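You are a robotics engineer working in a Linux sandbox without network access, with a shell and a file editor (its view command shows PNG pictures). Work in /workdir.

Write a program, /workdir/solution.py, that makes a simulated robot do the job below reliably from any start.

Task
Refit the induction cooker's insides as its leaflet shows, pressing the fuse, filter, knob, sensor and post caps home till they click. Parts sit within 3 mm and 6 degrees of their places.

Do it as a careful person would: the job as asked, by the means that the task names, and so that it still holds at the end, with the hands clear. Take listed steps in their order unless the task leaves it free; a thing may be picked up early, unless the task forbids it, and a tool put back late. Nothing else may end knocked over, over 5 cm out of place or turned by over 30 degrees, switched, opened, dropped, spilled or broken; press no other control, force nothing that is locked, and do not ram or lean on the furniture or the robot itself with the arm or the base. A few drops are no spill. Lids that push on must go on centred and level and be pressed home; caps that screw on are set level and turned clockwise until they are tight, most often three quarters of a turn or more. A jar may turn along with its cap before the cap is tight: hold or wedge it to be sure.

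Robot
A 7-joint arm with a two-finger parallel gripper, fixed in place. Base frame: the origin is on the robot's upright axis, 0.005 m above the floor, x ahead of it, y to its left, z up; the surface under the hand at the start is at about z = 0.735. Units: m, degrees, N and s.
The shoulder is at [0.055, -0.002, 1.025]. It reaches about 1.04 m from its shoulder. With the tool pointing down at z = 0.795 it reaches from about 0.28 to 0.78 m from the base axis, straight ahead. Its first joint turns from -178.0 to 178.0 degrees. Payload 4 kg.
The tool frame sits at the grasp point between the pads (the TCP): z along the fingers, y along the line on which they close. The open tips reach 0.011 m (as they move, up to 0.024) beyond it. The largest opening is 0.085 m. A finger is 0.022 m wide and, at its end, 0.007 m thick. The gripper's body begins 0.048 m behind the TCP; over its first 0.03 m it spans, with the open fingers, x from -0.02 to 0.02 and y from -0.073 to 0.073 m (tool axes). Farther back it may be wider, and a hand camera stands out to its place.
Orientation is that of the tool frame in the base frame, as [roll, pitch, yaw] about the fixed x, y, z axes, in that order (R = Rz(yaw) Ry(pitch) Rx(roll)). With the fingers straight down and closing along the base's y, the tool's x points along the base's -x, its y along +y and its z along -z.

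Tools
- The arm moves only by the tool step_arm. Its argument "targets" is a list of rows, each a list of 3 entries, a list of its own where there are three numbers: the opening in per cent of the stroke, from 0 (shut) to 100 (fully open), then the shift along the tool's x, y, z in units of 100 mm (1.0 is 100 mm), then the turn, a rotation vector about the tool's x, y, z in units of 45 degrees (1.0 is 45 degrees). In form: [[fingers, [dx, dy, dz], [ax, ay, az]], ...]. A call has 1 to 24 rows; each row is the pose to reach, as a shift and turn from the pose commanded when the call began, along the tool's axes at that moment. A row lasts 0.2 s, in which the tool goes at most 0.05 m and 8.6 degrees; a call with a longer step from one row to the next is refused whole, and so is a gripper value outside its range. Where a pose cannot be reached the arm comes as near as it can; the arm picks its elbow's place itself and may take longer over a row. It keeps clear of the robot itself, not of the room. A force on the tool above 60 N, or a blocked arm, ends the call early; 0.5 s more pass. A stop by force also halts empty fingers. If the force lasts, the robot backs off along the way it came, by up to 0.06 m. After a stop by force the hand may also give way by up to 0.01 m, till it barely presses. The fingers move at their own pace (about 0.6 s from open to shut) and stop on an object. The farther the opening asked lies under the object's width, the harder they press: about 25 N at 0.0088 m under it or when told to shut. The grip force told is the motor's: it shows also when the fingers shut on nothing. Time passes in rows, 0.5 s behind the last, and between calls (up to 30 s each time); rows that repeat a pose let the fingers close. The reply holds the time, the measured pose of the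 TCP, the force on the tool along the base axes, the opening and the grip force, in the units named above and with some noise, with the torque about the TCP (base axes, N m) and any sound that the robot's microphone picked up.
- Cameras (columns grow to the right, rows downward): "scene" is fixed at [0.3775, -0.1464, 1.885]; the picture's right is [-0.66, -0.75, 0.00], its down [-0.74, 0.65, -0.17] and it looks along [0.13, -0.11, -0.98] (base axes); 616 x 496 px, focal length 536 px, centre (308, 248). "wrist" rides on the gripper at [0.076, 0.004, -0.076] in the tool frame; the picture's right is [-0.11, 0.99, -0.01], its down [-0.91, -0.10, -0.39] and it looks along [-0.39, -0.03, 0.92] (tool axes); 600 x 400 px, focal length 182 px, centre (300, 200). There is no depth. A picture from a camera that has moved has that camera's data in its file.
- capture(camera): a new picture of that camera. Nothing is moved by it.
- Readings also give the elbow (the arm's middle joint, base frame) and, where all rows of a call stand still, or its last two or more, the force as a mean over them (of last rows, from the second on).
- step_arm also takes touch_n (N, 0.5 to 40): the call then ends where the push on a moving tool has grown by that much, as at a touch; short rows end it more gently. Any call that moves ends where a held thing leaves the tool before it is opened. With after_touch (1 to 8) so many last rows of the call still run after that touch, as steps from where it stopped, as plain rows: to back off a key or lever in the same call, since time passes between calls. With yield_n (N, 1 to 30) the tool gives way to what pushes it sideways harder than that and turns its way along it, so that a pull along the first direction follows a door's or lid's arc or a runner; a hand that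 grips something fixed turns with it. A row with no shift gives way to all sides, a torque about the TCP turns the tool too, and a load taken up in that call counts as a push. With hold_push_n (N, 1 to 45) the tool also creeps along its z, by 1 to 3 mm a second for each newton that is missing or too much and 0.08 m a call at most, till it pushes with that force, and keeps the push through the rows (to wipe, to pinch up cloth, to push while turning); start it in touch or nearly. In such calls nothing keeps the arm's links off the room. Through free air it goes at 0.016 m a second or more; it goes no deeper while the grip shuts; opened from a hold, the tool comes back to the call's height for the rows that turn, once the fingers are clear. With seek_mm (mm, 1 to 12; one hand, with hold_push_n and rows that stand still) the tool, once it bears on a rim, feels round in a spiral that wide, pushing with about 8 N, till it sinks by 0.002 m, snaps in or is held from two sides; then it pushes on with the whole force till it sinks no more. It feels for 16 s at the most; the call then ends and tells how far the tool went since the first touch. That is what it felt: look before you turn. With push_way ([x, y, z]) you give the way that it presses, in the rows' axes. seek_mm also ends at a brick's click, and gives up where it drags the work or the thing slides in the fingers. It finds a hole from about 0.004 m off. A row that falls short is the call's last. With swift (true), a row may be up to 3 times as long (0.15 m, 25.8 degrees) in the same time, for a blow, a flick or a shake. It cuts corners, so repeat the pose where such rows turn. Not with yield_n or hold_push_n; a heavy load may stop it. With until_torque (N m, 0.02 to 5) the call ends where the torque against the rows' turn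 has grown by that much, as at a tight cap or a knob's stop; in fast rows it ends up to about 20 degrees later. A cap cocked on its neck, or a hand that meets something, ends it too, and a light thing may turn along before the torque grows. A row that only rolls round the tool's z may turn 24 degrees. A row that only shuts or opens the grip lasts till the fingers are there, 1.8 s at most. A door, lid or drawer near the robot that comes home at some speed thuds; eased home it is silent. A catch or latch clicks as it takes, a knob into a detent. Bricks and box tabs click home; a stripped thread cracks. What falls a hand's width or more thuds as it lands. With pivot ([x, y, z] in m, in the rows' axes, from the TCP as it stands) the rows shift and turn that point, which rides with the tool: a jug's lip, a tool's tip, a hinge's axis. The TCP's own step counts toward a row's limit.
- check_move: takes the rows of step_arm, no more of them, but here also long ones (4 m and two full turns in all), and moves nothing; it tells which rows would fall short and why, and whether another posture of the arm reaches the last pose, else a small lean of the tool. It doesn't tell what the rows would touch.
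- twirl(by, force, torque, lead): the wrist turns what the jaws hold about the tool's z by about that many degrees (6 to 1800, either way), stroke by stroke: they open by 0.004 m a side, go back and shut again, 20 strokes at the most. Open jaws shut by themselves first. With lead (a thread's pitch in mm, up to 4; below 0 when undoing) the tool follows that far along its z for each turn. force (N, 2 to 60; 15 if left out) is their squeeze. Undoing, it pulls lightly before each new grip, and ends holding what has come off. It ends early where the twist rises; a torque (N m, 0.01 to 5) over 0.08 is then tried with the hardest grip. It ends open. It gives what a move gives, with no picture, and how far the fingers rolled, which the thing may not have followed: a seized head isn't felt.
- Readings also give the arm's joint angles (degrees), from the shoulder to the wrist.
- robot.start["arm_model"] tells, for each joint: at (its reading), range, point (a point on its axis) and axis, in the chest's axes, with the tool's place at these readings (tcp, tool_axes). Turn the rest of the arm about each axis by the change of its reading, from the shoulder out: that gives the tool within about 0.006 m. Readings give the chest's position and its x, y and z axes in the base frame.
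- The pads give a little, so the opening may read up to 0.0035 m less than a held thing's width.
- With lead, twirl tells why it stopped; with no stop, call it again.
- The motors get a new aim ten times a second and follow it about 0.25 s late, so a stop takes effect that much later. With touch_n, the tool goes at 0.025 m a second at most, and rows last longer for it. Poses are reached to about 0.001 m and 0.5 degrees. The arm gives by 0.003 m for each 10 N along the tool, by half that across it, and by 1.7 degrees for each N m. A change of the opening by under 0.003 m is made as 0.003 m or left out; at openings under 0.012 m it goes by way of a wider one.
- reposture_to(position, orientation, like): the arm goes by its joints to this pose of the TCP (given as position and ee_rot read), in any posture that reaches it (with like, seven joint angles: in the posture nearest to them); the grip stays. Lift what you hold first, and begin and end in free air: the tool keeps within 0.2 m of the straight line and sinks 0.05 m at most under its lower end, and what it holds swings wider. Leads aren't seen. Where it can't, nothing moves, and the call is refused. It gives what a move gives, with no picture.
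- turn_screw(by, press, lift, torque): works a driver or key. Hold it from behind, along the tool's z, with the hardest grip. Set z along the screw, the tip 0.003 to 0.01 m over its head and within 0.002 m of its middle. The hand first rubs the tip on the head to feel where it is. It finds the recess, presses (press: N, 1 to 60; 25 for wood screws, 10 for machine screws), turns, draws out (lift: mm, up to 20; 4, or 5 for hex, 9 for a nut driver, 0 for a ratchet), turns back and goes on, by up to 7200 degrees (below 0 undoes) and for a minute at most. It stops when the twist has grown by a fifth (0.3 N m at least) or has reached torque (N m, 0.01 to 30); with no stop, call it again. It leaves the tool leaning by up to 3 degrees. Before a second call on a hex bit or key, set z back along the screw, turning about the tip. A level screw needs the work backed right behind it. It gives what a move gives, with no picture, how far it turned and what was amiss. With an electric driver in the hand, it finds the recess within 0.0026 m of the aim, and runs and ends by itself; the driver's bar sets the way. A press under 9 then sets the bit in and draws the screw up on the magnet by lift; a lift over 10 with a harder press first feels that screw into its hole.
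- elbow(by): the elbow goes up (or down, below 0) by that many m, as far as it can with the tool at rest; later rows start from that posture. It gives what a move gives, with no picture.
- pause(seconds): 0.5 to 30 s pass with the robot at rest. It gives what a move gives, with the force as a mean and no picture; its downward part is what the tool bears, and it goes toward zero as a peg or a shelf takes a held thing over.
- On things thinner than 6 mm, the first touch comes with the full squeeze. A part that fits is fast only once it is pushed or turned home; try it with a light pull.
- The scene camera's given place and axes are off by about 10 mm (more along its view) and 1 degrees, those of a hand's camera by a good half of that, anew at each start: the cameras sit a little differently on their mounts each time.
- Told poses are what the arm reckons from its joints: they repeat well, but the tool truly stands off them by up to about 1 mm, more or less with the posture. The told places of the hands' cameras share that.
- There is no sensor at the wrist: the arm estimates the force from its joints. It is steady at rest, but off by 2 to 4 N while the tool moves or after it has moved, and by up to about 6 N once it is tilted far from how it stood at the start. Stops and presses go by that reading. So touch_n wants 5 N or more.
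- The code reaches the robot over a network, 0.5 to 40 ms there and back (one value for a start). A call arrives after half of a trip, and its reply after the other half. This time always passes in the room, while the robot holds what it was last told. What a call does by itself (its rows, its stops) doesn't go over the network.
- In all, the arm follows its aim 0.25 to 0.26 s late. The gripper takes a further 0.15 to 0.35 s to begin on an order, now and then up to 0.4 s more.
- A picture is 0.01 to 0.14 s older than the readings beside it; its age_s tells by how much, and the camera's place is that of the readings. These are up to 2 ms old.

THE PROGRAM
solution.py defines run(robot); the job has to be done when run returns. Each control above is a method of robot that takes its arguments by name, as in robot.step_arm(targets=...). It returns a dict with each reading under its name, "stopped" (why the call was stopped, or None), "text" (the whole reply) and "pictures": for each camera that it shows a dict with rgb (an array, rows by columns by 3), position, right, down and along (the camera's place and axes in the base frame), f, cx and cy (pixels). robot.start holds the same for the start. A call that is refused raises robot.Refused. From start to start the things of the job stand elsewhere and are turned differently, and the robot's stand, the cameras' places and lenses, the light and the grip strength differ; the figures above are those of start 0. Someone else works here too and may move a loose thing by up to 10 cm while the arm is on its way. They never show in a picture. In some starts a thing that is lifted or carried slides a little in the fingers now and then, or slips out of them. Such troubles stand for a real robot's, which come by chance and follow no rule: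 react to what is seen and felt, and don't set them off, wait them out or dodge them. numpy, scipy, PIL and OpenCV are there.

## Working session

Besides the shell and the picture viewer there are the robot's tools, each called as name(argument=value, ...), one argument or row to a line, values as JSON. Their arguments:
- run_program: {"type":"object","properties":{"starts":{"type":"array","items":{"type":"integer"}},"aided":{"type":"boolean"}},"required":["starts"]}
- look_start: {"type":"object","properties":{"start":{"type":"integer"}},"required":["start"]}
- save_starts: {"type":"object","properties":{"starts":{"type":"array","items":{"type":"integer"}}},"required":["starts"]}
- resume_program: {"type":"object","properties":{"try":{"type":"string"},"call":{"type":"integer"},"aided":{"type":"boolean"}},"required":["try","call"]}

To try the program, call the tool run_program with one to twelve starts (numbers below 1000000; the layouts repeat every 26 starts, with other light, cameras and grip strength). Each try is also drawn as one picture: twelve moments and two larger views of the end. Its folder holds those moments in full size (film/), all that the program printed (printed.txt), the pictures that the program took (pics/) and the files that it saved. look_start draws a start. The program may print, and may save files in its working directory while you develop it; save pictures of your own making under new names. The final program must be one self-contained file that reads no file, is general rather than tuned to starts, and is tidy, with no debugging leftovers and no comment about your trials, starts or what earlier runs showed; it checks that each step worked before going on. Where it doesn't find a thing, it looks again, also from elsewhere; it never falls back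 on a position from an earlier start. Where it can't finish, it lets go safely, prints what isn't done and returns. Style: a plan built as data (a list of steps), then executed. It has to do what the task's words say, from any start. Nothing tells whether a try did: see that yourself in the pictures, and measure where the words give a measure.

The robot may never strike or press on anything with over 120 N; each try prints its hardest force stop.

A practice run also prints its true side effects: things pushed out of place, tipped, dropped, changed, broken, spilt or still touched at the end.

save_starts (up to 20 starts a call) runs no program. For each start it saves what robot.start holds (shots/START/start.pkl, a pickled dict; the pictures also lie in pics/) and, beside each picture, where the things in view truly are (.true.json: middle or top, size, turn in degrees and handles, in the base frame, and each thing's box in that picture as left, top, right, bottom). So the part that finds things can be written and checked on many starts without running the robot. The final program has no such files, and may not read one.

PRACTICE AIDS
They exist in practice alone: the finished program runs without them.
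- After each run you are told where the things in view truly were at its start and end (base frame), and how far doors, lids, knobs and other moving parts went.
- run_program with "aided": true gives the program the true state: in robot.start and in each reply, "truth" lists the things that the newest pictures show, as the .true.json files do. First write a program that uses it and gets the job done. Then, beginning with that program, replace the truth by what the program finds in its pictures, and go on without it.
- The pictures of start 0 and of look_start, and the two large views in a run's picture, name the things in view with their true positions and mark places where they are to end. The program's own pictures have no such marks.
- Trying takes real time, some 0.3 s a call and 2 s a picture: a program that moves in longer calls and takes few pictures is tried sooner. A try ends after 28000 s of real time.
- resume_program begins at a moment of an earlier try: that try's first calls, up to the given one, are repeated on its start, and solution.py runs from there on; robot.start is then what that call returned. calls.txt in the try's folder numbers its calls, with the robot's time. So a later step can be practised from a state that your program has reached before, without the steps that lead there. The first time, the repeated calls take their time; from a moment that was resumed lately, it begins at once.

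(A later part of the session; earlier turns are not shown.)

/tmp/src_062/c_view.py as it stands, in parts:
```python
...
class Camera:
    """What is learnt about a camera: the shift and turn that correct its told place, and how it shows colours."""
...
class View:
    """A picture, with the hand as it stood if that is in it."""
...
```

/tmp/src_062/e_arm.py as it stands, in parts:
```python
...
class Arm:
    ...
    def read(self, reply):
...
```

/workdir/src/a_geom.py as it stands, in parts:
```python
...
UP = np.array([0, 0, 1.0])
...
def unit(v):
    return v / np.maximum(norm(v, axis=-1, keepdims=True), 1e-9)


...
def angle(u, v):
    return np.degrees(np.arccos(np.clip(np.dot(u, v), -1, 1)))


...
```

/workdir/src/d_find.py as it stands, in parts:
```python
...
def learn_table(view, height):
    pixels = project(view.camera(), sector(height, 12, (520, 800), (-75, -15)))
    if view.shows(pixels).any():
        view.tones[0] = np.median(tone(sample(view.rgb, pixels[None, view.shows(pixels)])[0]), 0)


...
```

save_starts(
  starts=[40021,40022,40023,40024,40025,40026,40027,40028,40029,40030,40031,40032,40033,40034,40035,40036,40037,40038,40039,40040],
)

```text
shots/40021: start.pkl, pics/000_scene.true.json, pics/000_wrist.true.json
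shots/40022: start.pkl, pics/000_scene.true.json, pics/000_wrist.true.json
shots/40023: start.pkl, pics/000_scene.true.json, pics/000_wrist.true.json
shots/40024: start.pkl, pics/000_scene.true.json, pics/000_wrist.true.json
shots/40025: start.pkl, pics/000_scene.true.json, pics/000_wrist.true.json
shots/40026: start.pkl, pics/000_scene.true.json, pics/000_wrist.true.json
shots/40027: start.pkl, pics/000_scene.true.json, pics/000_wrist.true.json
shots/40028: start.pkl, pics/000_scene.true.json, pics/000_wrist.true.json
shots/40029: start.pkl, pics/000_scene.true.json, pics/000_wrist.true.json
shots/40030: start.pkl, pics/000_scene.true.json, pics/000_wrist.true.json
shots/40031: start.pkl, pics/000_scene.true.json, pics/000_wrist.true.json
shots/40032: start.pkl, pics/000_scene.true.json, pics/000_wrist.true.json
shots/40033: start.pkl, pics/000_scene.true.json, pics/000_wrist.true.json
shots/40034: start.pkl, pics/000_scene.true.json, pics/000_wrist.true.json
shots/40035: start.pkl, pics/000_scene.true.json, pics/000_wrist.true.json
shots/40036: start.pkl, pics/000_scene.true.json, pics/000_wrist.true.json
shots/40037: start.pkl, pics/000_scene.true.json, pics/000_wrist.true.json
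shots/40038: start.pkl, pics/000_scene.true.json, pics/000_wrist.true.json
shots/40039: start.pkl, pics/000_scene.true.json, pics/000_wrist.true.json
shots/40040: start.pkl, pics/000_scene.true.json, pics/000_wrist.true.json
```

save_starts(
  starts=[40041,40042,40043,40044,40045,40046,40047,40048,40049,40050,40051,40052,40053,40054,40055,40056,40057,40058,40059,40060],
)

```text
shots/40041: start.pkl, pics/000_scene.true.json, pics/000_wrist.true.json
shots/40042: start.pkl, pics/000_scene.true.json, pics/000_wrist.true.json
shots/40043: start.pkl, pics/000_scene.true.json, pics/000_wrist.true.json
shots/40044: start.pkl, pics/000_scene.true.json, pics/000_wrist.true.json
shots/40045: start.pkl, pics/000_scene.true.json, pics/000_wrist.true.json
shots/40046: start.pkl, pics/000_scene.true.json, pics/000_wrist.true.json
shots/40047: start.pkl, pics/000_scene.true.json, pics/000_wrist.true.json
shots/40048: start.pkl, pics/000_scene.true.json, pics/000_wrist.true.json
shots/40049: start.pkl, pics/000_scene.true.json, pics/000_wrist.true.json
shots/40050: start.pkl, pics/000_scene.true.json, pics/000_wrist.true.json
shots/40051: start.pkl, pics/000_scene.true.json, pics/000_wrist.true.json
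shots/40052: start.pkl, pics/000_scene.true.json, pics/000_wrist.true.json
shots/40053: start.pkl, pics/000_scene.true.json, pics/000_wrist.true.json
shots/40054: start.pkl, pics/000_scene.true.json, pics/000_wrist.true.json
shots/40055: start.pkl, pics/000_scene.true.json, pics/000_wrist.true.json
shots/40056: start.pkl, pics/000_scene.true.json, pics/000_wrist.true.json
shots/40057: start.pkl, pics/000_scene.true.json, pics/000_wrist.true.json
shots/40058: start.pkl, pics/000_scene.true.json, pics/000_wrist.true.json
shots/40059: start.pkl, pics/000_scene.true.json, pics/000_wrist.true.json
shots/40060: start.pkl, pics/000_scene.true.json, pics/000_wrist.true.json
```

save_starts(
  starts=[40061,40062,40063,40064,40065,40066,40067,40068,40069,40070,40071,40072,40073,40074,40075,40076,40077,40078,40079,40080],
)

```text
shots/40061: start.pkl, pics/000_scene.true.json, pics/000_wrist.true.json
shots/40062: start.pkl, pics/000_scene.true.json, pics/000_wrist.true.json
shots/40063: start.pkl, pics/000_scene.true.json, pics/000_wrist.true.json
shots/40064: start.pkl, pics/000_scene.true.json, pics/000_wrist.true.json
shots/40065: start.pkl, pics/000_scene.true.json, pics/000_wrist.true.json
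shots/40066: start.pkl, pics/000_scene.true.json, pics/000_wrist.true.json
shots/40067: start.pkl, pics/000_scene.true.json, pics/000_wrist.true.json
shots/40068: start.pkl, pics/000_scene.true.json, pics/000_wrist.true.json
shots/40069: start.pkl, pics/000_scene.true.json, pics/000_wrist.true.json
shots/40070: start.pkl, pics/000_scene.true.json, pics/000_wrist.true.json
shots/40071: start.pkl, pics/000_scene.true.json, pics/000_wrist.true.json
shots/40072: start.pkl, pics/000_scene.true.json, pics/000_wrist.true.json
shots/40073: start.pkl, pics/000_scene.true.json, pics/000_wrist.true.json
shots/40074: start.pkl, pics/000_scene.true.json, pics/000_wrist.true.json
shots/40075: start.pkl, pics/000_scene.true.json, pics/000_wrist.true.json
shots/40076: start.pkl, pics/000_scene.true.json, pics/000_wrist.true.json
shots/40077: start.pkl, pics/000_scene.true.json, pics/000_wrist.true.json
shots/40078: start.pkl, pics/000_scene.true.json, pics/000_wrist.true.json
shots/40079: start.pkl, pics/000_scene.true.json, pics/000_wrist.true.json
shots/40080: start.pkl, pics/000_scene.true.json, pics/000_wrist.true.json
```

save_starts(
  starts=[40081,40082,40083,40084,40085,40086,40087,40088,40089,40090,40091,40092,40093,40094,40095,40096,40097,40098,40099,40100],
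)

```text
shots/40081: start.pkl, pics/000_scene.true.json, pics/000_wrist.true.json
shots/40082: start.pkl, pics/000_scene.true.json, pics/000_wrist.true.json
shots/40083: start.pkl, pics/000_scene.true.json, pics/000_wrist.true.json
shots/40084: start.pkl, pics/000_scene.true.json, pics/000_wrist.true.json
shots/40085: start.pkl, pics/000_scene.true.json, pics/000_wrist.true.json
shots/40086: start.pkl, pics/000_scene.true.json, pics/000_wrist.true.json
shots/40087: start.pkl, pics/000_scene.true.json, pics/000_wrist.true.json
shots/40088: start.pkl, pics/000_scene.true.json, pics/000_wrist.true.json
shots/40089: start.pkl, pics/000_scene.true.json, pics/000_wrist.true.json
shots/40090: start.pkl, pics/000_scene.true.json, pics/000_wrist.true.json
shots/40091: start.pkl, pics/000_scene.true.json, pics/000_wrist.true.json
shots/40092: start.pkl, pics/000_scene.true.json, pics/000_wrist.true.json
shots/40093: start.pkl, pics/000_scene.true.json, pics/000_wrist.true.json
shots/40094: start.pkl, pics/000_scene.true.json, pics/000_wrist.true.json
shots/40095: start.pkl, pics/000_scene.true.json, pics/000_wrist.true.json
shots/40096: start.pkl, pics/000_scene.true.json, pics/000_wrist.true.json
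shots/40097: start.pkl, pics/000_scene.true.json, pics/000_wrist.true.json
shots/40098: start.pkl, pics/000_scene.true.json, pics/000_wrist.true.json
shots/40099: start.pkl, pics/000_scene.true.json, pics/000_wrist.true.json
shots/40100: start.pkl, pics/000_scene.true.json, pics/000_wrist.true.json
```

```bash
cd /workdir; export OMP_NUM_THREADS=1; cat > dev/expo.py <<'E'
exec(open('/workdir/dev/common.py').read())
R=[]
for d in sorted(glob.glob('shots/4????')):
    st=pickle.load(open(d+'/start.pkl','rb')); r=[int(d[6:])]
    for c in ('scene','wrist'):
        v=View(st['pictures'][c],Camera()); learn_table(v,735)
        g=v.rgb.mean(2); hp=g-cv2.GaussianBlur(g,(0,0),1)
        gx=np.hypot(cv2.Sobel(g,5,1,0),cv2.Sobel(g,5,0,1)); g2=cv2.GaussianBlur(g,(0,0),1.5); gx2=np.hypot(cv2.Sobel(g2,5,1,0),cv2.Sobel(g2,5,0,1))
        r+=[*v.tones[0],np.median(abs(hp))/np.median(g)*100,np.percentile(gx,99.5)/np.percentile(gx2,99.5)]
    v=View(st['pictures']['scene'],Camera()); r+=[norm(v.eye-(450,-420,735))/v.optics[0],angle(unit(v.eye-(450,-420,735)),UP)]
    R.append(r)
R=np.array(R)
for k,name in enumerate('s_bright s_rg s_by s_noise s_sharp w_bright w_rg w_by w_noise w_sharp mm/px slant'.split(),1):
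    o=np.argsort(R[:,k]); print(name,'med %.2f'%np.median(R[:,k]),'low',[(int(R[i,0]),round(float(R[i,k]),2)) for i in o[:3]],'high',[(int(R[i,0]),round(float(R[i,k]),2)) for i in o[-3:]])
E
python3 dev/expo.py
```

```text
s_bright med 2.39 low [(40020, 2.11), (40018, 2.12), (40056, 2.15)] high [(40015, 2.54), (40025, 2.54), (40035, 2.59)]
s_rg med 0.12 low [(40061, -0.02), (40072, 0.0), (40026, 0.01)] high [(40044, 0.26), (40058, 0.28), (40095, 0.29)]
s_by med -0.28 low [(40041, -0.46), (40005, -0.46), (40022, -0.43)] high [(40015, -0.15), (40020, -0.15), (40010, -0.07)]
s_noise med 1.00 low [(40080, 0.53), (40077, 0.56), (40079, 0.58)] high [(40029, 1.57), (40092, 1.63), (40093, 1.63)]
s_sharp med 2.57 low [(40057, 2.08), (40037, 2.09), (40088, 2.12)] high [(40005, 3.0), (40002, 3.02), (40076, 3.06)]
w_bright med 2.32 low [(40050, 2.06), (40018, 2.07), (40006, 2.08)] high [(40025, 2.5), (40086, 2.5), (40085, 2.51)]
w_rg med 0.11 low [(40073, -0.04), (40053, 0.0), (40043, 0.01)] high [(40099, 0.23), (40014, 0.24), (40058, 0.26)]
w_by med -0.27 low [(40014, -0.49), (40054, -0.46), (40097, -0.45)] high [(40100, -0.1), (40007, -0.1), (40072, -0.08)]
w_noise med 0.90 low [(40080, 0.55), (40015, 0.56), (40084, 0.57)] high [(40018, 1.8), (40096, 1.83), (40092, 2.08)]
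w_sharp med 1.93 low [(40030, 1.5), (40003, 1.52), (40005, 1.55)] high [(40096, 2.39), (40065, 2.42), (40092, 2.48)]
mm/px med 2.17 low [(40056, 1.59), (40024, 1.68), (40099, 1.68)] high [(40013, 2.53), (40060, 2.55), (40057, 2.56)]
slant med 19.39 low [(40039, 9.35), (40037, 9.75), (40029, 9.89)] high [(40013, 57.9), (40099, 61.57), (40056, 67.49)]
```

run_program(
  starts=[40056,40099,40013,40018,40092,40025,40035,40058,40014,40072,40005,40057],
)

```text
start 40056: the program ran to its end; ended at 878 s after 628 calls; force stops 0; side effects: none; picture: runs/069_start40056/film.png
truly, at the start (base frame, m): cooker chassis middle [0.376, -0.448, 0.774], turned -127.0 degrees; power board middle [0.588, -0.299, 0.758], turned -28.0 degrees; heat sink middle [0.617, -0.204, 0.757], turned -176.0 degrees; cooling fan middle [0.578, -0.04, 0.753], turned -34.0 degrees; display board middle [0.436, -0.219, 0.754], turned -143.0 degrees; induction coil middle [0.262, -0.664, 0.753], turned -142.0 degrees; blue sleeve middle [0.127, -0.489, 0.758], turned 41.0 degrees; blue sleeve middle [0.174, -0.584, 0.758], turned 92.0 degrees; blue sleeve middle [0.248, -0.314, 0.758], turned -4.0 degrees; ceramic fuse middle [0.639, -0.129, 0.757], turned 162.0 degrees; mains filter middle [0.075, -0.575, 0.756], turned -173.0 degrees; red dial knob middle [0.15, -0.543, 0.752], turned -128.0 degrees; heat sensor middle [0.206, -0.535, 0.753], turned -115.0 degrees; green post cap middle [0.161, -0.751, 0.752], turned 42.0 degrees; green post cap middle [0.681, -0.194, 0.752], turned -46.0 degrees; green post cap middle [0.318, -0.235, 0.752], turned 112.0 degrees
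truly, at the end (base frame, m): cooker chassis middle [0.376, -0.448, 0.774], turned -127.0 degrees; power board middle [0.445, -0.499, 0.772], turned -127.0 degrees; heat sink middle [0.487, -0.469, 0.773], turned 54.0 degrees; cooling fan middle [0.381, -0.384, 0.761], turned -37.0 degrees; display board middle [0.284, -0.379, 0.768], turned -127.0 degrees; induction coil middle [0.374, -0.445, 0.799], turned -127.0 degrees; blue sleeve middle [0.454, -0.398, 0.776], turned 63.0 degrees; blue sleeve middle [0.35, -0.536, 0.776], turned 110.0 degrees; blue sleeve middle [0.313, -0.4, 0.776], turned 5.0 degrees; mains filter middle [0.316, -0.47, 0.764], turned -127.0 degrees; red dial knob middle [0.258, -0.415, 0.775], turned -179.0 degrees; heat sensor middle [0.384, -0.453, 0.808], turned -95.0 degrees; green post cap middle [0.454, -0.398, 0.802], turned 29.0 degrees; green post cap middle [0.313, -0.4, 0.802], turned -86.0 degrees; green post cap middle [0.35, -0.536, 0.802], turned 61.0 degrees
Mishap: the heat sink does not lie as it was seen.
All parts are fitted.

start 40099: the program ran to its end; ended at 1303 s after 837 calls; force stops 0; side effects: none; picture: runs/069_start40099/film.png
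truly, at the start (base frame, m): cooker chassis middle [0.351, -0.427, 0.774], turned -144.0 degrees; power board middle [0.672, -0.292, 0.758], turned -128.0 degrees; heat sink middle [0.54, -0.159, 0.757], turned -118.0 degrees; cooling fan middle [0.564, -0.01, 0.753], turned 172.0 degrees; display board middle [0.424, -0.142, 0.754], turned -121.0 degrees; induction coil middle [0.282, -0.807, 0.753], turned -131.0 degrees; blue sleeve middle [0.194, -0.549, 0.758], turned -45.0 degrees; blue sleeve middle [0.541, -0.559, 0.758], turned 13.0 degrees; blue sleeve middle [0.147, -0.51, 0.758], turned -124.0 degrees; ceramic fuse middle [0.457, -0.251, 0.757], turned 66.0 degrees; mains filter middle [0.643, -0.15, 0.756], turned 9.0 degrees; red dial knob middle [0.341, -0.2, 0.752], turned -154.0 degrees; heat sensor middle [0.396, -0.649, 0.753], turned -103.0 degrees; green post cap middle [0.147, -0.587, 0.752], turned -135.0 degrees; green post cap middle [0.093, -0.645, 0.752], turned -75.0 degrees; green post cap middle [0.243, -0.556, 0.752], turned 134.0 degrees
truly, at the end (base frame, m): cooker chassis middle [0.351, -0.427, 0.774], turned -144.0 degrees; power board middle [0.402, -0.498, 0.772], turned -144.0 degrees; heat sink middle [0.452, -0.482, 0.773], turned 36.0 degrees; cooling fan middle [0.374, -0.367, 0.761], turned 126.0 degrees; display board middle [0.281, -0.334, 0.768], turned -144.0 degrees; induction coil middle [0.348, -0.424, 0.799], turned -144.0 degrees; blue sleeve middle [0.303, -0.362, 0.776], turned -23.0 degrees; blue sleeve middle [0.44, -0.402, 0.776], turned 20.0 degrees; blue sleeve middle [0.3, -0.506, 0.776], turned -108.0 degrees; ceramic fuse middle [0.346, -0.519, 0.771], turned 36.0 degrees; mains filter middle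 [0.286, -0.432, 0.764], turned 36.0 degrees; red dial knob middle [0.245, -0.36, 0.775], turned -73.0 degrees; heat sensor middle [0.356, -0.435, 0.809], turned -70.0 degrees; green post cap middle [0.44, -0.402, 0.803], turned -40.0 degrees; green post cap middle [0.303, -0.363, 0.803], turned 91.0 degrees; green post cap middle [0.3, -0.505, 0.803], turned 99.0 degrees
Mishap: the arm fell short (stopped in row 4: the held thing left the tool; the commanded pose is now the measured one).
Mishap: the arm was stopped on its way (stopped in row 13: the held thing left the tool; the commanded pose is now the measured one).
Mishap: the post cap does not lie as it was seen.
Mishap: the post cap has slid in the fingers.
All parts are fitted.

start 40013: the program ran to its end; ended at 912 s after 628 calls; force stops 0; side effects: none; picture: runs/069_start40013/film.png
truly, at the start (base frame, m): cooker chassis middle [0.501, -0.116, 0.77], turned 94.0 degrees; power board middle [0.715, 0.233, 0.755], turned 69.0 degrees; heat sink middle [0.673, 0.077, 0.753], turned -145.0 degrees; cooling fan middle [0.471, 0.057, 0.75], turned -109.0 degrees; display board middle [0.389, 0.137, 0.751], turned -94.0 degrees; induction coil middle [0.601, -0.448, 0.75], turned 75.0 degrees; blue sleeve middle [0.403, -0.619, 0.755], turned -113.0 degrees; blue sleeve middle [0.712, -0.017, 0.755], turned 31.0 degrees; blue sleeve middle [0.489, -0.336, 0.755], turned -30.0 degrees; ceramic fuse middle [0.392, -0.506, 0.754], turned 99.0 degrees; mains filter middle [0.457, 0.237, 0.753], turned -103.0 degrees; red dial knob middle [0.482, -0.492, 0.749], turned -36.0 degrees; heat sensor middle [0.529, -0.62, 0.75], turned 132.0 degrees; green post cap middle [0.609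, 0.18, 0.749], turned -56.0 degrees; green post cap middle [0.4, -0.393, 0.749], turned -14.0 degrees; green post cap middle [0.443, -0.342, 0.749], turned 27.0 degrees
truly, at the end (base frame, m): cooker chassis middle [0.501, -0.116, 0.77], turned 94.0 degrees; power board middle [0.42, -0.122, 0.768], turned 94.0 degrees; heat sink middle [0.408, -0.169, 0.769], turned 94.0 degrees; cooling fan middle [0.538, -0.165, 0.758], turned -86.0 degrees; display board middle [0.61, -0.109, 0.764], turned 94.0 degrees; induction coil middle [0.505, -0.116, 0.793], turned 94.0 degrees; blue sleeve middle [0.465, -0.037, 0.772], turned -77.0 degrees; blue sleeve middle [0.476, -0.2, 0.772], turned -23.0 degrees; ceramic fuse middle [0.431, -0.067, 0.766], turned -86.0 degrees; mains filter middle [0.53, -0.063, 0.761], turned 94.0 degrees; red dial knob middle [0.607, -0.067, 0.77], turned -74.0 degrees; heat sensor middle [0.493, -0.117, 0.802], turned -163.0 degrees; green post cap middle [0.577, -0.111, 0.797], turned -82.0 degrees; green post cap middle [0.465, -0.037, 0.797], turned -37.0 degrees; green post cap middle [0.476, -0.2, 0.797], turned -14.0 degrees
All parts are fitted.

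start 40018: the program ran to its end; ended at 826 s after 587 calls; force stops 0; side effects: none; picture: runs/069_start40018/film.png
truly, at the start (base frame, m): cooker chassis middle [0.512, -0.401, 0.764], turned -123.0 degrees; power board middle [0.791, -0.264, 0.747], turned -142.0 degrees; heat sink middle [0.682, 0.049, 0.746], turned -114.0 degrees; cooling fan middle [0.624, -0.223, 0.742], turned 177.0 degrees; display board middle [0.55, -0.07, 0.742], turned -143.0 degrees; induction coil middle [0.309, -0.669, 0.742], turned -112.0 degrees; blue sleeve middle [0.3, -0.516, 0.747], turned 164.0 degrees; blue sleeve middle [0.294, -0.34, 0.747], turned -42.0 degrees; blue sleeve middle [0.359, -0.56, 0.747], turned -9.0 degrees; ceramic fuse middle [0.55, -0.19, 0.746], turned 45.0 degrees; mains filter middle [0.099, -0.563, 0.745], turned -123.0 degrees; red dial knob middle [0.206, -0.449, 0.74], turned -21.0 degrees; heat sensor middle [0.686, -0.08, 0.742], turned 34.0 degrees; green post cap middle [0.384, -0.233, 0.74], turned 140.0 degrees; green post cap middle [0.203, -0.533, 0.74], turned 60.0 degrees; green post cap middle [0.161, -0.557, 0.74], turned 164.0 degrees
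truly, at the end (base frame, m): cooker chassis middle [0.512, -0.401, 0.764], turned -123.0 degrees; power board middle [0.59, -0.451, 0.762], turned -123.0 degrees; heat sink middle [0.632, -0.415, 0.763], turned 58.0 degrees; cooling fan middle [0.513, -0.333, 0.75], turned 147.0 degrees; display board middle [0.409, -0.335, 0.757], turned -123.0 degrees; induction coil middle [0.509, -0.399, 0.79], turned -123.0 degrees; blue sleeve middle [0.491, -0.498, 0.766], turned 179.0 degrees; blue sleeve middle [0.44, -0.355, 0.766], turned -40.0 degrees; ceramic fuse middle [0.543, -0.493, 0.759], turned -123.0 degrees; mains filter middle [0.45, -0.43, 0.754], turned -122.0 degrees; red dial knob middle [0.383, -0.375, 0.765], turned -75.0 degrees; heat sensor middle [0.521, -0.406, 0.801], turned -5.0 degrees; green post cap middle [0.591, -0.342, 0.794], turned -162.0 degrees; green post cap middle [0.492, -0.498, 0.794], turned 43.0 degrees; green post cap middle [0.441, -0.355, 0.794], turned -166.0 degrees
All parts are fitted.

start 40092: the program ran to its end; ended at 996 s after 686 calls; force stops 0; side effects: none; picture: runs/069_start40092/film.png
truly, at the start (base frame, m): cooker chassis middle [0.476, -0.34, 0.768], turned -131.0 degrees; power board middle [0.776, -0.272, 0.75], turned -131.0 degrees; heat sink middle [0.624, -0.158, 0.749], turned 40.0 degrees; cooling fan middle [0.71, -0.165, 0.745], turned 71.0 degrees; display board middle [0.559, -0.072, 0.746], turned -129.0 degrees; induction coil middle [0.387, -0.653, 0.745], turned 39.0 degrees; blue sleeve middle [0.304, -0.434, 0.75], turned 13.0 degrees; blue sleeve middle [0.264, -0.387, 0.75], turned -106.0 degrees; blue sleeve middle [0.251, -0.553, 0.75], turned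 167.0 degrees; ceramic fuse middle [0.786, -0.06, 0.749], turned -100.0 degrees; mains filter middle [0.682, -0.093, 0.748], turned 33.0 degrees; red dial knob middle [0.191, -0.557, 0.743], turned -71.0 degrees; heat sensor middle [0.729, 0.078, 0.745], turned 133.0 degrees; green post cap middle [0.314, -0.793, 0.743], turned -67.0 degrees; green post cap middle [0.242, -0.612, 0.743], turned 168.0 degrees; green post cap middle [0.273, -0.511, 0.743], turned 155.0 degrees
truly, at the end (base frame, m): cooker chassis middle [0.476, -0.34, 0.768], turned -131.0 degrees; power board middle [0.547, -0.401, 0.765], turned -131.0 degrees; heat sink middle [0.596, -0.372, 0.767], turned 49.0 degrees; cooling fan middle [0.487, -0.27, 0.754], turned 49.0 degrees; display board middle [0.381, -0.258, 0.761], turned -131.0 degrees; induction coil middle [0.474, -0.337, 0.794], turned -131.0 degrees; blue sleeve middle [0.442, -0.435, 0.77], turned -104.0 degrees; blue sleeve middle [0.411, -0.283, 0.77], turned -162.0 degrees; ceramic fuse middle [0.494, -0.437, 0.763], turned 49.0 degrees; mains filter middle [0.409, -0.36, 0.757], turned 49.0 degrees; red dial knob middle [0.349, -0.294, 0.768], turned -129.0 degrees; heat sensor middle [0.484, -0.346, 0.805], turned 92.0 degrees; green post cap middle [0.411, -0.283, 0.799], turned 22.0 degrees; green post cap middle [0.441, -0.435, 0.799], turned 95.0 degrees; green post cap middle [0.565, -0.292, 0.799], turned -114.0 degrees
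Mishap: the sleeve does not lie as it was seen.
Mishap: the arm was stopped on its way (stopped in row 10: the held thing left the tool; the commanded pose is now the measured one).
All parts are fitted.

start 40025: the program ran to its end; ended at 1001 s after 674 calls; force stops 0; side effects: none; picture: runs/069_start40025/film.png
truly, at the start (base frame, m): cooker chassis middle [0.404, -0.424, 0.759], turned -128.0 degrees; power board middle [0.84, -0.427, 0.744], turned 116.0 degrees; heat sink middle [0.602, -0.212, 0.743], turned -119.0 degrees; cooling fan middle [0.656, -0.076, 0.74], turned 5.0 degrees; display board middle [0.449, -0.16, 0.74], turned -141.0 degrees; induction coil middle [0.291, -0.643, 0.74], turned -145.0 degrees; blue sleeve middle [0.237, -0.344, 0.744], turned -100.0 degrees; blue sleeve middle [0.362, -0.219, 0.744], turned 146.0 degrees; blue sleeve middle [0.021, -0.722, 0.744], turned 44.0 degrees; ceramic fuse middle [0.665, -0.294, 0.743], turned 106.0 degrees; mains filter middle [0.591, -0.346, 0.742], turned -140.0 degrees; red dial knob middle [0.667, -0.411, 0.738], turned 0.0 degrees; heat sensor middle [0.088, -0.625, 0.74], turned 2.0 degrees; green post cap middle [0.029, -0.559, 0.738], turned 33.0 degrees; green post cap middle [0.152, -0.407, 0.738], turned -169.0 degrees; green post cap middle [0.11, -0.518, 0.738], turned 45.0 degrees
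truly, at the end (base frame, m): cooker chassis middle [0.404, -0.424, 0.759], turned -128.0 degrees; power board middle [0.47, -0.474, 0.757], turned -128.0 degrees; heat sink middle [0.511, -0.446, 0.759], turned 52.0 degrees; cooling fan middle [0.41, -0.363, 0.747], turned -38.0 degrees; display board middle [0.317, -0.356, 0.753], turned -128.0 degrees; induction coil middle [0.401, -0.422, 0.783], turned -128.0 degrees; blue sleeve middle [0.344, -0.377, 0.761], turned -89.0 degrees; blue sleeve middle [0.378, -0.509, 0.761], turned 124.0 degrees; blue sleeve middle [0.479, -0.377, 0.761], turned 105.0 degrees; mains filter middle [0.346, -0.445, 0.75], turned 52.0 degrees; red dial knob middle [0.291, -0.39, 0.76], turned -89.0 degrees; heat sensor middle [0.411, -0.43, 0.793], turned 43.0 degrees; green post cap middle [0.48, -0.377, 0.787], turned 157.0 degrees; green post cap middle [0.378, -0.509, 0.787], turned 153.0 degrees; green post cap middle [0.343, -0.377, 0.787], turned 73.0 degrees
Mishap: the filter does not lie as it was seen.
All parts are fitted.

start 40035: the program ran to its end; ended at 960 s after 638 calls; force stops 0; side effects: none; picture: runs/069_start40035/film.png
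truly, at the start (base frame, m): cooker chassis middle [0.424, -0.514, 0.767], turned -156.0 degrees; power board middle [0.768, -0.318, 0.751], turned -180.0 degrees; heat sink middle [0.609, -0.221, 0.749], turned -142.0 degrees; cooling fan middle [0.506, -0.288, 0.746], turned 95.0 degrees; display board middle [0.422, -0.19, 0.746], turned -125.0 degrees; induction coil middle [0.231, -0.797, 0.746], turned -137.0 degrees; blue sleeve middle [0.009, -0.786, 0.751], turned 56.0 degrees; blue sleeve middle [0.535, -0.158, 0.751], turned -82.0 degrees; blue sleeve middle [0.123, -0.612, 0.751], turned -115.0 degrees; ceramic fuse middle [0.585, -0.133, 0.75], turned 39.0 degrees; mains filter middle [0.167, -0.591, 0.749], turned -99.0 degrees; red dial knob middle [0.057, -0.591, 0.744], turned 6.0 degrees; heat sensor middle [0.286, -0.377, 0.746], turned 39.0 degrees; green post cap middle [0.067, -0.631, 0.744], turned 72.0 degrees; green post cap middle [0.605, -0.425, 0.744], turned 69.0 degrees; green post cap middle [0.165, -0.513, 0.744], turned -112.0 degrees
truly, at the end (base frame, m): cooker chassis middle [0.424, -0.514, 0.767], turned -156.0 degrees; power board middle [0.461, -0.597, 0.765], turned -156.0 degrees; heat sink middle [0.514, -0.59, 0.766], turned -156.0 degrees; cooling fan middle [0.461, -0.458, 0.754], turned 24.0 degrees; display board middle [0.373, -0.405, 0.761], turned -156.0 degrees; induction coil middle [0.423, -0.511, 0.793], turned -156.0 degrees; blue sleeve middle [0.39, -0.438, 0.769], turned 104.0 degrees; blue sleeve middle [0.355, -0.582, 0.769], turned -131.0 degrees; ceramic fuse middle [0.4, -0.606, 0.763], turned -156.0 degrees; mains filter middle [0.357, -0.505, 0.757], turned 24.0 degrees; red dial knob middle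 [0.331, -0.424, 0.768], turned 127.0 degrees; heat sensor middle [0.428, -0.523, 0.803], turned 48.0 degrees; green post cap middle [0.355, -0.582, 0.797], turned 37.0 degrees; green post cap middle [0.389, -0.438, 0.797], turned 53.0 degrees; green post cap middle [0.52, -0.508, 0.797], turned -25.0 degrees
Mishap: the heat sink does not lie as it was seen.
All parts are fitted.

start 40058: the program ran to its end; ended at 902 s after 615 calls; force stops 0; side effects: none; picture: runs/069_start40058/film.png
truly, at the start (base frame, m): cooker chassis middle [0.555, -0.166, 0.766], turned -103.0 degrees; power board middle [0.711, 0.164, 0.749], turned -82.0 degrees; heat sink middle [0.591, 0.036, 0.747], turned -94.0 degrees; cooling fan middle [0.582, 0.254, 0.744], turned 80.0 degrees; display board middle [0.406, 0.116, 0.744], turned -96.0 degrees; induction coil middle [0.57, -0.43, 0.744], turned -95.0 degrees; blue sleeve middle [0.382, -0.441, 0.749], turned 170.0 degrees; blue sleeve middle [0.437, -0.398, 0.749], turned 1.0 degrees; blue sleeve middle [0.383, -0.072, 0.749], turned 56.0 degrees; ceramic fuse middle [0.492, 0.036, 0.748], turned 71.0 degrees; mains filter middle [0.496, 0.174, 0.747], turned -38.0 degrees; red dial knob middle [0.58, 0.18, 0.742], turned -34.0 degrees; heat sensor middle [0.364, -0.216, 0.744], turned -55.0 degrees; green post cap middle [0.405, -0.598, 0.742], turned -155.0 degrees; green post cap middle [0.394, -0.376, 0.742], turned -37.0 degrees; green post cap middle [0.355, -0.483, 0.742], turned -72.0 degrees
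truly, at the end (base frame, m): cooker chassis middle [0.556, -0.166, 0.766], turned -103.0 degrees; power board middle [0.646, -0.186, 0.764], turned -103.0 degrees; heat sink middle [0.674, -0.139, 0.765], turned -103.0 degrees; cooling fan middle [0.532, -0.102, 0.752], turned 77.0 degrees; display board middle [0.436, -0.138, 0.759], turned -103.0 degrees; induction coil middle [0.553, -0.166, 0.792], turned -103.0 degrees; blue sleeve middle [0.472, -0.146, 0.768], turned -159.0 degrees; blue sleeve middle [0.609, -0.084, 0.768], turned 30.0 degrees; blue sleeve middle [0.568, -0.264, 0.768], turned -90.0 degrees; mains filter middle [0.507, -0.214, 0.755], turned -103.0 degrees; red dial knob middle [0.425, -0.184, 0.767], turned -155.0 degrees; heat sensor middle [0.566, -0.169, 0.803], turned -44.0 degrees; green post cap middle [0.61, -0.084, 0.796], turned -52.0 degrees; green post cap middle [0.472, -0.147, 0.796], turned -2.0 degrees; green post cap middle [0.569, -0.264, 0.796], turned -81.0 degrees
Mishap: the post cap does not lie as it was seen.
All parts are fitted.

start 40014: the program ran to its end; ended at 875 s after 608 calls; force stops 0; side effects: none; picture: runs/069_start40014/film.png
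truly, at the start (base frame, m): cooker chassis middle [0.476, -0.34, 0.768], turned -131.0 degrees; power board middle [0.776, -0.272, 0.75], turned -131.0 degrees; heat sink middle [0.624, -0.158, 0.749], turned 41.0 degrees; cooling fan middle [0.71, -0.165, 0.745], turned 71.0 degrees; display board middle [0.559, -0.072, 0.746], turned -129.0 degrees; induction coil middle [0.387, -0.653, 0.745], turned 39.0 degrees; blue sleeve middle [0.304, -0.433, 0.75], turned 13.0 degrees; blue sleeve middle [0.264, -0.387, 0.75], turned -106.0 degrees; blue sleeve middle [0.251, -0.553, 0.75], turned 167.0 degrees; ceramic fuse middle [0.786, -0.06, 0.749], turned -100.0 degrees; mains filter middle [0.682, -0.093, 0.748], turned 33.0 degrees; red dial knob middle [0.191, -0.557, 0.743], turned -71.0 degrees; heat sensor middle [0.729, 0.078, 0.745], turned 133.0 degrees; green post cap middle [0.314, -0.793, 0.743], turned -67.0 degrees; green post cap middle [0.242, -0.612, 0.743], turned 168.0 degrees; green post cap middle [0.273, -0.511, 0.743], turned 155.0 degrees
truly, at the end (base frame, m): cooker chassis middle [0.477, -0.34, 0.768], turned -131.0 degrees; power board middle [0.548, -0.401, 0.765], turned -131.0 degrees; heat sink middle [0.596, -0.372, 0.767], turned 49.0 degrees; cooling fan middle [0.486, -0.27, 0.754], turned 49.0 degrees; display board middle [0.381, -0.257, 0.761], turned -131.0 degrees; induction coil middle [0.473, -0.338, 0.794], turned -131.0 degrees; blue sleeve middle [0.441, -0.434, 0.77], turned 20.0 degrees; blue sleeve middle [0.411, -0.283, 0.77], turned -165.0 degrees; ceramic fuse middle [0.495, -0.437, 0.763], turned 49.0 degrees; mains filter middle [0.409, -0.36, 0.757], turned -131.0 degrees; red dial knob middle [0.349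, -0.294, 0.768], turned -118.0 degrees; heat sensor middle [0.484, -0.347, 0.805], turned 92.0 degrees; green post cap middle [0.441, -0.435, 0.799], turned -2.0 degrees; green post cap middle [0.411, -0.283, 0.799], turned -154.0 degrees; green post cap middle [0.566, -0.292, 0.8], turned -122.0 degrees
All parts are fitted.

start 40072: the program ran to its end; ended at 858 s after 611 calls; force stops 0; side effects: none; picture: runs/069_start40072/film.png
truly, at the start (base frame, m): cooker chassis middle [0.419, -0.402, 0.762], turned -143.0 degrees; power board middle [0.797, -0.276, 0.746], turned -155.0 degrees; heat sink middle [0.571, -0.241, 0.744], turned 24.0 degrees; cooling fan middle [0.507, -0.184, 0.741], turned -110.0 degrees; display board middle [0.467, -0.074, 0.741], turned -135.0 degrees; induction coil middle [0.31, -0.652, 0.741], turned -149.0 degrees; blue sleeve middle [0.15, -0.454, 0.746], turned -128.0 degrees; blue sleeve middle [0.149, -0.729, 0.746], turned -68.0 degrees; blue sleeve middle [0.078, -0.508, 0.746], turned -105.0 degrees; ceramic fuse middle [0.708, -0.199, 0.745], turned 149.0 degrees; mains filter middle [0.646, -0.124, 0.744], turned -146.0 degrees; red dial knob middle [0.305, -0.247, 0.739], turned 14.0 degrees; heat sensor middle [0.624, -0.327, 0.741], turned 50.0 degrees; green post cap middle [0.139, -0.509, 0.739], turned -118.0 degrees; green post cap middle [0.359, -0.17, 0.739], turned -13.0 degrees; green post cap middle [0.07, -0.475, 0.739], turned 146.0 degrees
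truly, at the end (base frame, m): cooker chassis middle [0.419, -0.402, 0.762], turned -143.0 degrees; power board middle [0.474, -0.475, 0.76], turned -143.0 degrees; heat sink middle [0.526, -0.457, 0.762], turned 36.0 degrees; cooling fan middle [0.443, -0.339, 0.749], turned -143.0 degrees; display board middle [0.347, -0.305, 0.756], turned -143.0 degrees; induction coil middle [0.418, -0.4, 0.788], turned -143.0 degrees; blue sleeve middle [0.369, -0.335, 0.765], turned -23.0 degrees; blue sleeve middle [0.367, -0.484, 0.765], turned -75.0 degrees; ceramic fuse middle [0.416, -0.497, 0.758], turned 37.0 degrees; mains filter middle [0.352, -0.407, 0.752], turned 37.0 degrees; red dial knob middle [0.309, -0.333, 0.763], turned -114.0 degrees; heat sensor middle [0.426, -0.411, 0.799], turned 29.0 degrees; green post cap middle [0.513, -0.375, 0.792], turned -37.0 degrees; green post cap middle [0.367, -0.484, 0.792], turned -126.0 degrees; green post cap middle [0.369, -0.335, 0.792], turned -173.0 degrees
All parts are fitted.

start 40005: the program ran to its end; ended at 863 s after 596 calls; force stops 0; side effects: none; picture: runs/069_start40005/film.png
truly, at the start (base frame, m): cooker chassis middle [0.358, -0.509, 0.764], turned -127.0 degrees; power board middle [0.702, -0.341, 0.748], turned 39.0 degrees; heat sink middle [0.634, -0.254, 0.747], turned 49.0 degrees; cooling fan middle [0.576, -0.194, 0.743], turned -117.0 degrees; display board middle [0.474, -0.193, 0.744], turned -136.0 degrees; induction coil middle [0.242, -0.816, 0.743], turned -76.0 degrees; blue sleeve middle [0.09, -0.526, 0.748], turned 145.0 degrees; blue sleeve middle [-0.007, -0.652, 0.748], turned -134.0 degrees; blue sleeve middle [0.211, -0.399, 0.748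], turned 35.0 degrees; ceramic fuse middle [0.607, -0.103, 0.747], turned 113.0 degrees; mains filter middle [0.71, -0.219, 0.746], turned 17.0 degrees; red dial knob middle [0.53, -0.297, 0.742], turned -163.0 degrees; heat sensor middle [0.048, -0.616, 0.743], turned -110.0 degrees; green post cap middle [0.193, -0.651, 0.742], turned 50.0 degrees; green post cap middle [0.039, -0.658, 0.742], turned 46.0 degrees; green post cap middle [0.144, -0.545, 0.742], turned -31.0 degrees
truly, at the end (base frame, m): cooker chassis middle [0.358, -0.509, 0.764], turned -127.0 degrees; power board middle [0.428, -0.561, 0.762], turned -127.0 degrees; heat sink middle [0.47, -0.53, 0.763], turned -127.0 degrees; cooling fan middle [0.363, -0.445, 0.751], turned -127.0 degrees; display board middle [0.265, -0.44, 0.758], turned -127.0 degrees; induction coil middle [0.356, -0.507, 0.789], turned -127.0 degrees; blue sleeve middle [0.332, -0.598, 0.766], turned 172.0 degrees; blue sleeve middle [0.294, -0.461, 0.766], turned -107.0 degrees; blue sleeve middle [0.436, -0.458, 0.766], turned 58.0 degrees; ceramic fuse middle [0.381, -0.597, 0.76], turned 53.0 degrees; mains filter middle [0.298, -0.532, 0.754], turned -127.0 degrees; red dial knob middle [0.239, -0.475, 0.765], turned 107.0 degrees; heat sensor middle [0.366, -0.515, 0.799], turned -83.0 degrees; green post cap middle [0.294, -0.461, 0.793], turned 73.0 degrees; green post cap middle [0.333, -0.599, 0.793], turned 34.0 degrees; green post cap middle [0.437, -0.459, 0.793], turned 79.0 degrees
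All parts are fitted.

start 40057: the program ran to its end; ended at 859 s after 603 calls; force stops 0; side effects: none; picture: runs/069_start40057/film.png
truly, at the start (base frame, m): cooker chassis middle [0.358, -0.509, 0.764], turned -127.0 degrees; power board middle [0.702, -0.341, 0.748], turned 39.0 degrees; heat sink middle [0.634, -0.254, 0.747], turned 49.0 degrees; cooling fan middle [0.576, -0.194, 0.743], turned -117.0 degrees; display board middle [0.474, -0.193, 0.744], turned -136.0 degrees; induction coil middle [0.242, -0.816, 0.743], turned -76.0 degrees; blue sleeve middle [0.09, -0.526, 0.748], turned 145.0 degrees; blue sleeve middle [-0.007, -0.652, 0.748], turned -134.0 degrees; blue sleeve middle [0.211, -0.399, 0.748], turned 35.0 degrees; ceramic fuse middle [0.607, -0.103, 0.747], turned 113.0 degrees; mains filter middle [0.71, -0.219, 0.746], turned 17.0 degrees; red dial knob middle [0.53, -0.297, 0.742], turned -163.0 degrees; heat sensor middle [0.048, -0.616, 0.743], turned -110.0 degrees; green post cap middle [0.193, -0.651, 0.742], turned 50.0 degrees; green post cap middle [0.039, -0.658, 0.742], turned 46.0 degrees; green post cap middle [0.144, -0.545, 0.742], turned -31.0 degrees
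truly, at the end (base frame, m): cooker chassis middle [0.358, -0.509, 0.764], turned -127.0 degrees; power board middle [0.428, -0.561, 0.762], turned -127.0 degrees; heat sink middle [0.469, -0.531, 0.763], turned -127.0 degrees; cooling fan middle [0.364, -0.445, 0.751], turned -127.0 degrees; display board middle [0.265, -0.44, 0.758], turned -127.0 degrees; induction coil middle [0.355, -0.508, 0.789], turned -126.0 degrees; blue sleeve middle [0.436, -0.458, 0.766], turned -178.0 degrees; blue sleeve middle [0.294, -0.461, 0.766], turned -111.0 degrees; ceramic fuse middle [0.381, -0.598, 0.76], turned 53.0 degrees; mains filter middle [0.298, -0.532, 0.754], turned -127.0 degrees; red dial knob middle [0.239, -0.475, 0.765], turned 109.0 degrees; heat sensor middle [0.366, -0.515, 0.799], turned -67.0 degrees; green post cap middle [0.333, -0.599, 0.793], turned 34.0 degrees; green post cap middle [0.294, -0.461, 0.793], turned 87.0 degrees; green post cap middle [0.437, -0.459, 0.793], turned -73.0 degrees
All parts are fitted.
```

```bash
cd /workdir; cp -r src /tmp/src_069; cat dev/endcheck.py; ls runs/069_start40056; head -c 600 /tmp/end.txt
```

```text
exec(open('/workdir/dev/common.py').read())
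K=dict(P=POWER_BOARD,H=HEAT_SINK,F=FAN,D=DISPLAY,I=COIL,S=SLEEVE,U=FUSE,M=FILTER,K=KNOB,N=SENSOR,G=CAP)
def seat(s): return s.seat if s.host is CHASSIS else seat(next(t for t in PLAN if t.kind is s.host))@s.seat
for l in open('/tmp/end.txt'):
    n,r=l.split(':');R=[x.split() for x in r.split(';')];C=at(*map(float,R[0][1:]));out=[]
    for sc in np.arange(.9,1.1,.002):
        e=[min(norm(apply(inv(C),[*map(float,x[1:4])])-sc*(apply(seat(s),s.kind.shape.middle)-CHASSIS.shape.middle)) for s in PLAN if s.kind is K[x[0]]) for x in R[1:]]
        out.append((np.sum(np.square(e)),sc,max(e),K[R[1+np.argmax(e)][0]].name))
    a=max(abs(wrap(float(x[4])-float(R[0][4]),K[x[0]].period)) for x in R[1:] if len(x)>4)
    print(n,'scale %.3f  worst %.1f mm (%s)'%min(out)[1:],' worst turn',a,' parts listed',len(R)-1)
calls.txt
film
film.png
joints.txt
log.txt
pics
printed.txt
shots.pkl
solution.py
19994: C 477 -340 768 -131; P 548 -401 765 -131; H 596 -371 767 49; F 487 -270 754 139; D 381 -257 761 -131; I 474 -338 794 -131; S 411 -283 770; S 441 -434 770; U 494 -437 763 49; M 409 -360 757 -131; K 349 -294 768; N 485 -347 805; G 411 -283 799; G 441 -434 799; G 565 -291 799
20022: C 409 -522 779 -149; P 452 -595 777 -150; H 501 -583 778 -150; F 438 -466 766 31; D 352 -424 773 -149; I 408 -519 803 -149; S 370 -454 781; S 353 -592 781; U 396 -610 775 -150; M 346 -520 769 -149; K 314 -446 780; N 414 -529 813; G 352 -592 807; G 369 -454 807; G 498 -506 807
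20086: C 416 -423 766 -137; P 474 -
```

```bash
cd /workdir; for d in runs/069_*; do echo "== $d"; grep -E " (rough|leaflet|calibration|scene lens) " $d/log.txt | tr -s ' ' | awk '{printf "%s | ", substr($0,index($0,"] ")+2,42)} END{print ""}'; grep -c " survey " $d/log.txt; grep -B3 "does not lie" $d/log.txt | tr -s ' ' | cut -c1-110; done
```

```text
== runs/069_start40005
rough [0.9 0.63] [ 365.45 -519.15 769.69]  | leaflet [0.71 0.37] [ 656.5 -721.05 870.06 | calibration [-1.82 4. 2.22 -0.07 0.24 -0.6 | scene lens [ 8.59 14.16 4.81 0.39 -0.94 -0 | leaflet [0.72 0.41] [ 648.46 -710.94 864.8 | 
15
== runs/069_start40013
rough [0.87 0.62] [ 494.09 -121.44 767.9 ] | leaflet [0.77 0.57] [ 839.84 -134.95 870.0 | calibration [ 2.96 -1.83 6.65 0.37 -0.24 0 | calibration [ 3.06 -1.89 6.72 0.3 -0.29 0. | calibration [ 2.96 -1.83 6.65 0.37 -0.24 0 | calibration [ 3.05 -1.88 6.72 0.3 -0.29 0. | calibration [ 2.75 -1.84 6.7 0.31 -0.18 0. | scene lens [12.77 11.95 3.47 0.68 -1.2 -0. | leaflet [0.78 0.56] [ 851.6 -128.52 871.05 | 
15
== runs/069_start40014
rough [0.91 0.59] [ 479.63 -341.74 771.5 ] | leaflet [0.75 0.46] [ 703.65 -624.83 875.0 | calibration [ 0.37 1.32 3.37 -0.23 -0.31 0 | scene lens [ 12.31 9.02 -13.94 0.19 -0.57  | leaflet [0.73 0.43] [ 707.26 -622.14 869.8 | 
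15
== runs/069_start40018
rough [0.66 0.57] [ 513.53 -434.08 771.5 ] | leaflet [0.67 0.36] [ 663.89 -667.63 865.0 | calibration [-0.58 1.21 -0.22 0.42 -0.09 - | scene lens [-4.9 10.85 15.38 -0.73 -0.57 - | leaflet [0.64 0.33] [ 666.87 -627.4 850.49 | 
15
== runs/069_start40025
rough [0.86 0.46] [ 397.79 -401.45 768.78] | leaflet [0.76 0.34] [ 610.95 -624.48 875.0 | calibration [-1.31 1.52 0.37 -0.23 -0.22 - | scene lens [-4.64 1.21 22.57 0.51 0.01 0.7 | leaflet [0.79 0.35] [ 614.5 -655.3 866.2]  | 
15
[183 59] hold 22.660 2 ((np.float64(24.591089632289794), np.float64(34.591089632289794), 0), array([-33.04, 63
[186 59] track [ 591.43 -345.35 742.4 ] 0.700
[189 59] track [ 591.43 -345.35 742.4 ] 0.024
[189 59] TROUBLE the filter does not lie as it was seen
== runs/069_start40035
rough [0.91 0.61] [ 419.9 -511.82 770.61]  | leaflet [0.73 0.41] [ 580.81 -756.71 870.0 | calibration [ 4.61 1.23 -2.3 0.23 -0.18 -0 | scene lens [12.68 -6.6 2.95 -0.11 -0.59 0. | leaflet [0.74 0.38] [ 582.14 -762.19 867.1 | 
15
[64 41] hold 40.545 2 ((np.float64(51.28497467456646), np.float64(61.28497467456646), 24), array([-21.65, 590.
[67 41] track [ 610.21 -220.08 749.89] 0.728
[70 41] track [ 610.2 -220.08 749.9 ] 0.087
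[70 41] TROUBLE the heat sink does not lie as it was seen
== runs/069_start40056
rough [0.59 0.42] [ 378.19 -490.13 770.6 ] | leaflet [0.57 0.29] [ 679.6 -711.16 885.09 | calibration [-0.44 -1.67 -1.99 -0.06 -0.3  | scene lens [-8.95 1.19 11.27 -0.59 0.73 -0 | leaflet [0.71 0.37] [ 654.51 -624.56 884.6 | 
15
[65 40] track [ 617.37 -204.11 756.8 ] 0.850
[68 40] track [ 617.57 -203.94 756.76] 0.829
[71 41] track [ 617.7 -203.84 756.77] 0.063
[71 41] TROUBLE the heat sink does not lie as it was seen
== runs/069_start40057
rough [0.85 0.64] [ 364.88 -511.9 769.69]  | leaflet [0.72 0.39] [ 660.47 -709.18 870.0 | calibration [ 2.26 -0.65 0.79 0.51 -0.97 0 | scene lens [12.77 -2.96 -0.01 -0.38 -0.82  | leaflet [0.74 0.39] [ 647.62 -713.41 865.2 | 
15
== runs/069_start40058
rough [0.76 0.39] [ 572.19 -192.26 773.28] | leaflet [0.73 0.32] [ 869.91 -213.82 870.0 | calibration [ 0.73 1.18 -9.27 0.1 0.27 -0. | scene lens [ 6.52 2.48 -3.65 -1.03 -0.6 0. | leaflet [0.7 0.44] [ 847.63 -183.61 859.4  | 
15
[540 81] hold 17.925 24 ((np.float64(17.461491218503365), np.float64(27.461491218503365), 0), array([-48.36, 5
[543 81] track [ 393.93 -375.67 742.13] 0.728
[546 81] track [ 393.94 -375.67 742.13] 0.024
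[546 81] TROUBLE the post cap does not lie as it was seen
== runs/069_start40072
rough [0.82 0.63] [ 440.07 -419.18 771.49] | leaflet [0.72 0.39] [ 657.23 -609.73 875.0 | calibration [ 1.85 -1.2 3.13 -0.08 -0.04 - | scene lens [ 4. 4.78 10.42 -0.9 -0.27 1.25 | leaflet [0.75 0.39] [ 631.02 -593.26 867.  | 
15
== runs/069_start40092
rough [0.76 0.56] [ 474.72 -349.9 772.39]  | leaflet [0.77 0.38] [ 704.21 -629.57 875.0 | calibration [ 1.69 1.09 -8.09 -0.09 0.22 0 | calibration [ 1.55 1.13 -8.08 -0.07 0.26 0 | scene lens [-5.36 -0.68 -0.37 0.25 -0.1 0. | leaflet [0.75 0.41] [ 705.43 -624.71 869.9 | 
15
[294 59] hold 13.842 24 ((np.float64(17.223574750971398), np.float64(27.223574750971398), 0), array([-60.63, 4
[297 59] track [ 303.35 -433.75 749.82] 0.695
[300 59] track [ 303.36 -433.76 749.82] 0.070
[300 59] TROUBLE the sleeve does not lie as it was seen
== runs/069_start40099
rough [0.79 0.41] [ 371.8 -451.64 771.48]  | leaflet [0.68 0.47] [ 722.04 -640.26 880.0 | calibration [-3.32 0.85 -1.02 -0.24 0. 0.1 | calibration [-3.15 0.87 -0.98 -0.28 -0. 0. | calibration [-3.26 0.93 -0.99 -0.27 0.05 0 | scene lens [ 7.18 -2.79 -1.6 -0.53 0.44 0. | leaflet [0.76 0.51] [ 693.43 -608.15 880.2 | 
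15
[564 105] hold 20.559 24 ((np.float64(16.468431378960215), np.float64(26.468431378960215), 0), array([-81.53, 
[567 105] track [ 147.42 -587.02 752.45] 0.649
[570 105] track [ 147.42 -587.01 752.45] 0.015
[570 105] TROUBLE the post cap does not lie as it was seen
```

```bash
cd /workdir; for n in 40013 40099 40092; do grep " calibration " runs/069_start$n/log.txt | tr -s ' '; done; for d in runs/0[4-6]*; do grep " calibration " $d/log.txt 2>/dev/null | head -1 | awk -v d=${d#*start} '{print $NF, d}'; done | sort -n | uniq | head -20 | tr '\n' ';'
```

```text
[22 14] calibration [ 2.96 -1.83 6.65 0.37 -0.24 0.37] [ 491.78 -116.68 740.38] [ -0.04 0.05 -85.94] 0.938 0.294
[22 18] calibration [ 3.06 -1.89 6.72 0.3 -0.29 0.38] [ 527.16 -124.67 736.21] [ 0.28 -0.01 4.14] 0.878 0.186
[22 22] calibration [ 2.96 -1.83 6.65 0.37 -0.24 0.37] [ 491.77 -116.68 740.38] [ -0.04 0.04 -85.94] 0.938 0.295
[22 27] calibration [ 3.05 -1.88 6.72 0.3 -0.29 0.38] [ 527.34 -124.43 736.31] [ 0.26 -0. 4.14] 0.876 0.184
[22 31] calibration [ 2.75 -1.84 6.7 0.31 -0.18 0.28] [ 501.37 -116.04 740.98] [ 0.02 -0.05 94.2 ] 0.935 0.676
[21 14] calibration [-3.32 0.85 -1.02 -0.24 0. 0.19] [ 372.44 -460.19 754.66] [ -0.34 0.03 -53.64] 0.830 0.171
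[21 18] calibration [-3.15 0.87 -0.98 -0.28 -0. 0.32] [ 356.57 -434.19 745.04] [-0.03 0.07 36.24] 0.992 0.243
[21 22] calibration [-3.26 0.93 -0.99 -0.27 0.05 0.29] [ 351.21 -427.09 745.11] [ 0.02 0.04 -143.67] 0.992 0.540
[22 13] calibration [ 1.69 1.09 -8.09 -0.09 0.22 0.35] [ 480.23 -343.43 734.7 ] [-0.07 -0.01 49.3 ] 1.078 0.265
[22 18] calibration [ 1.55 1.13 -8.08 -0.07 0.26 0.29] [ 476.02 -339.91 734.86] [ -0.01 -0.04 -130.64] 1.076 0.682
0.019 56;0.020 56;0.023 56;0.037 20086;0.102 20173;0.158 20119;0.162 26032;0.170 20200;0.171 40099;0.222 20227;0.257 26059;0.265 40092;0.290 19994;0.294 40013;0.429 20284;0.456 20173;0.456 26195;0.457 70;0.467 40005;0.514 20146;
```

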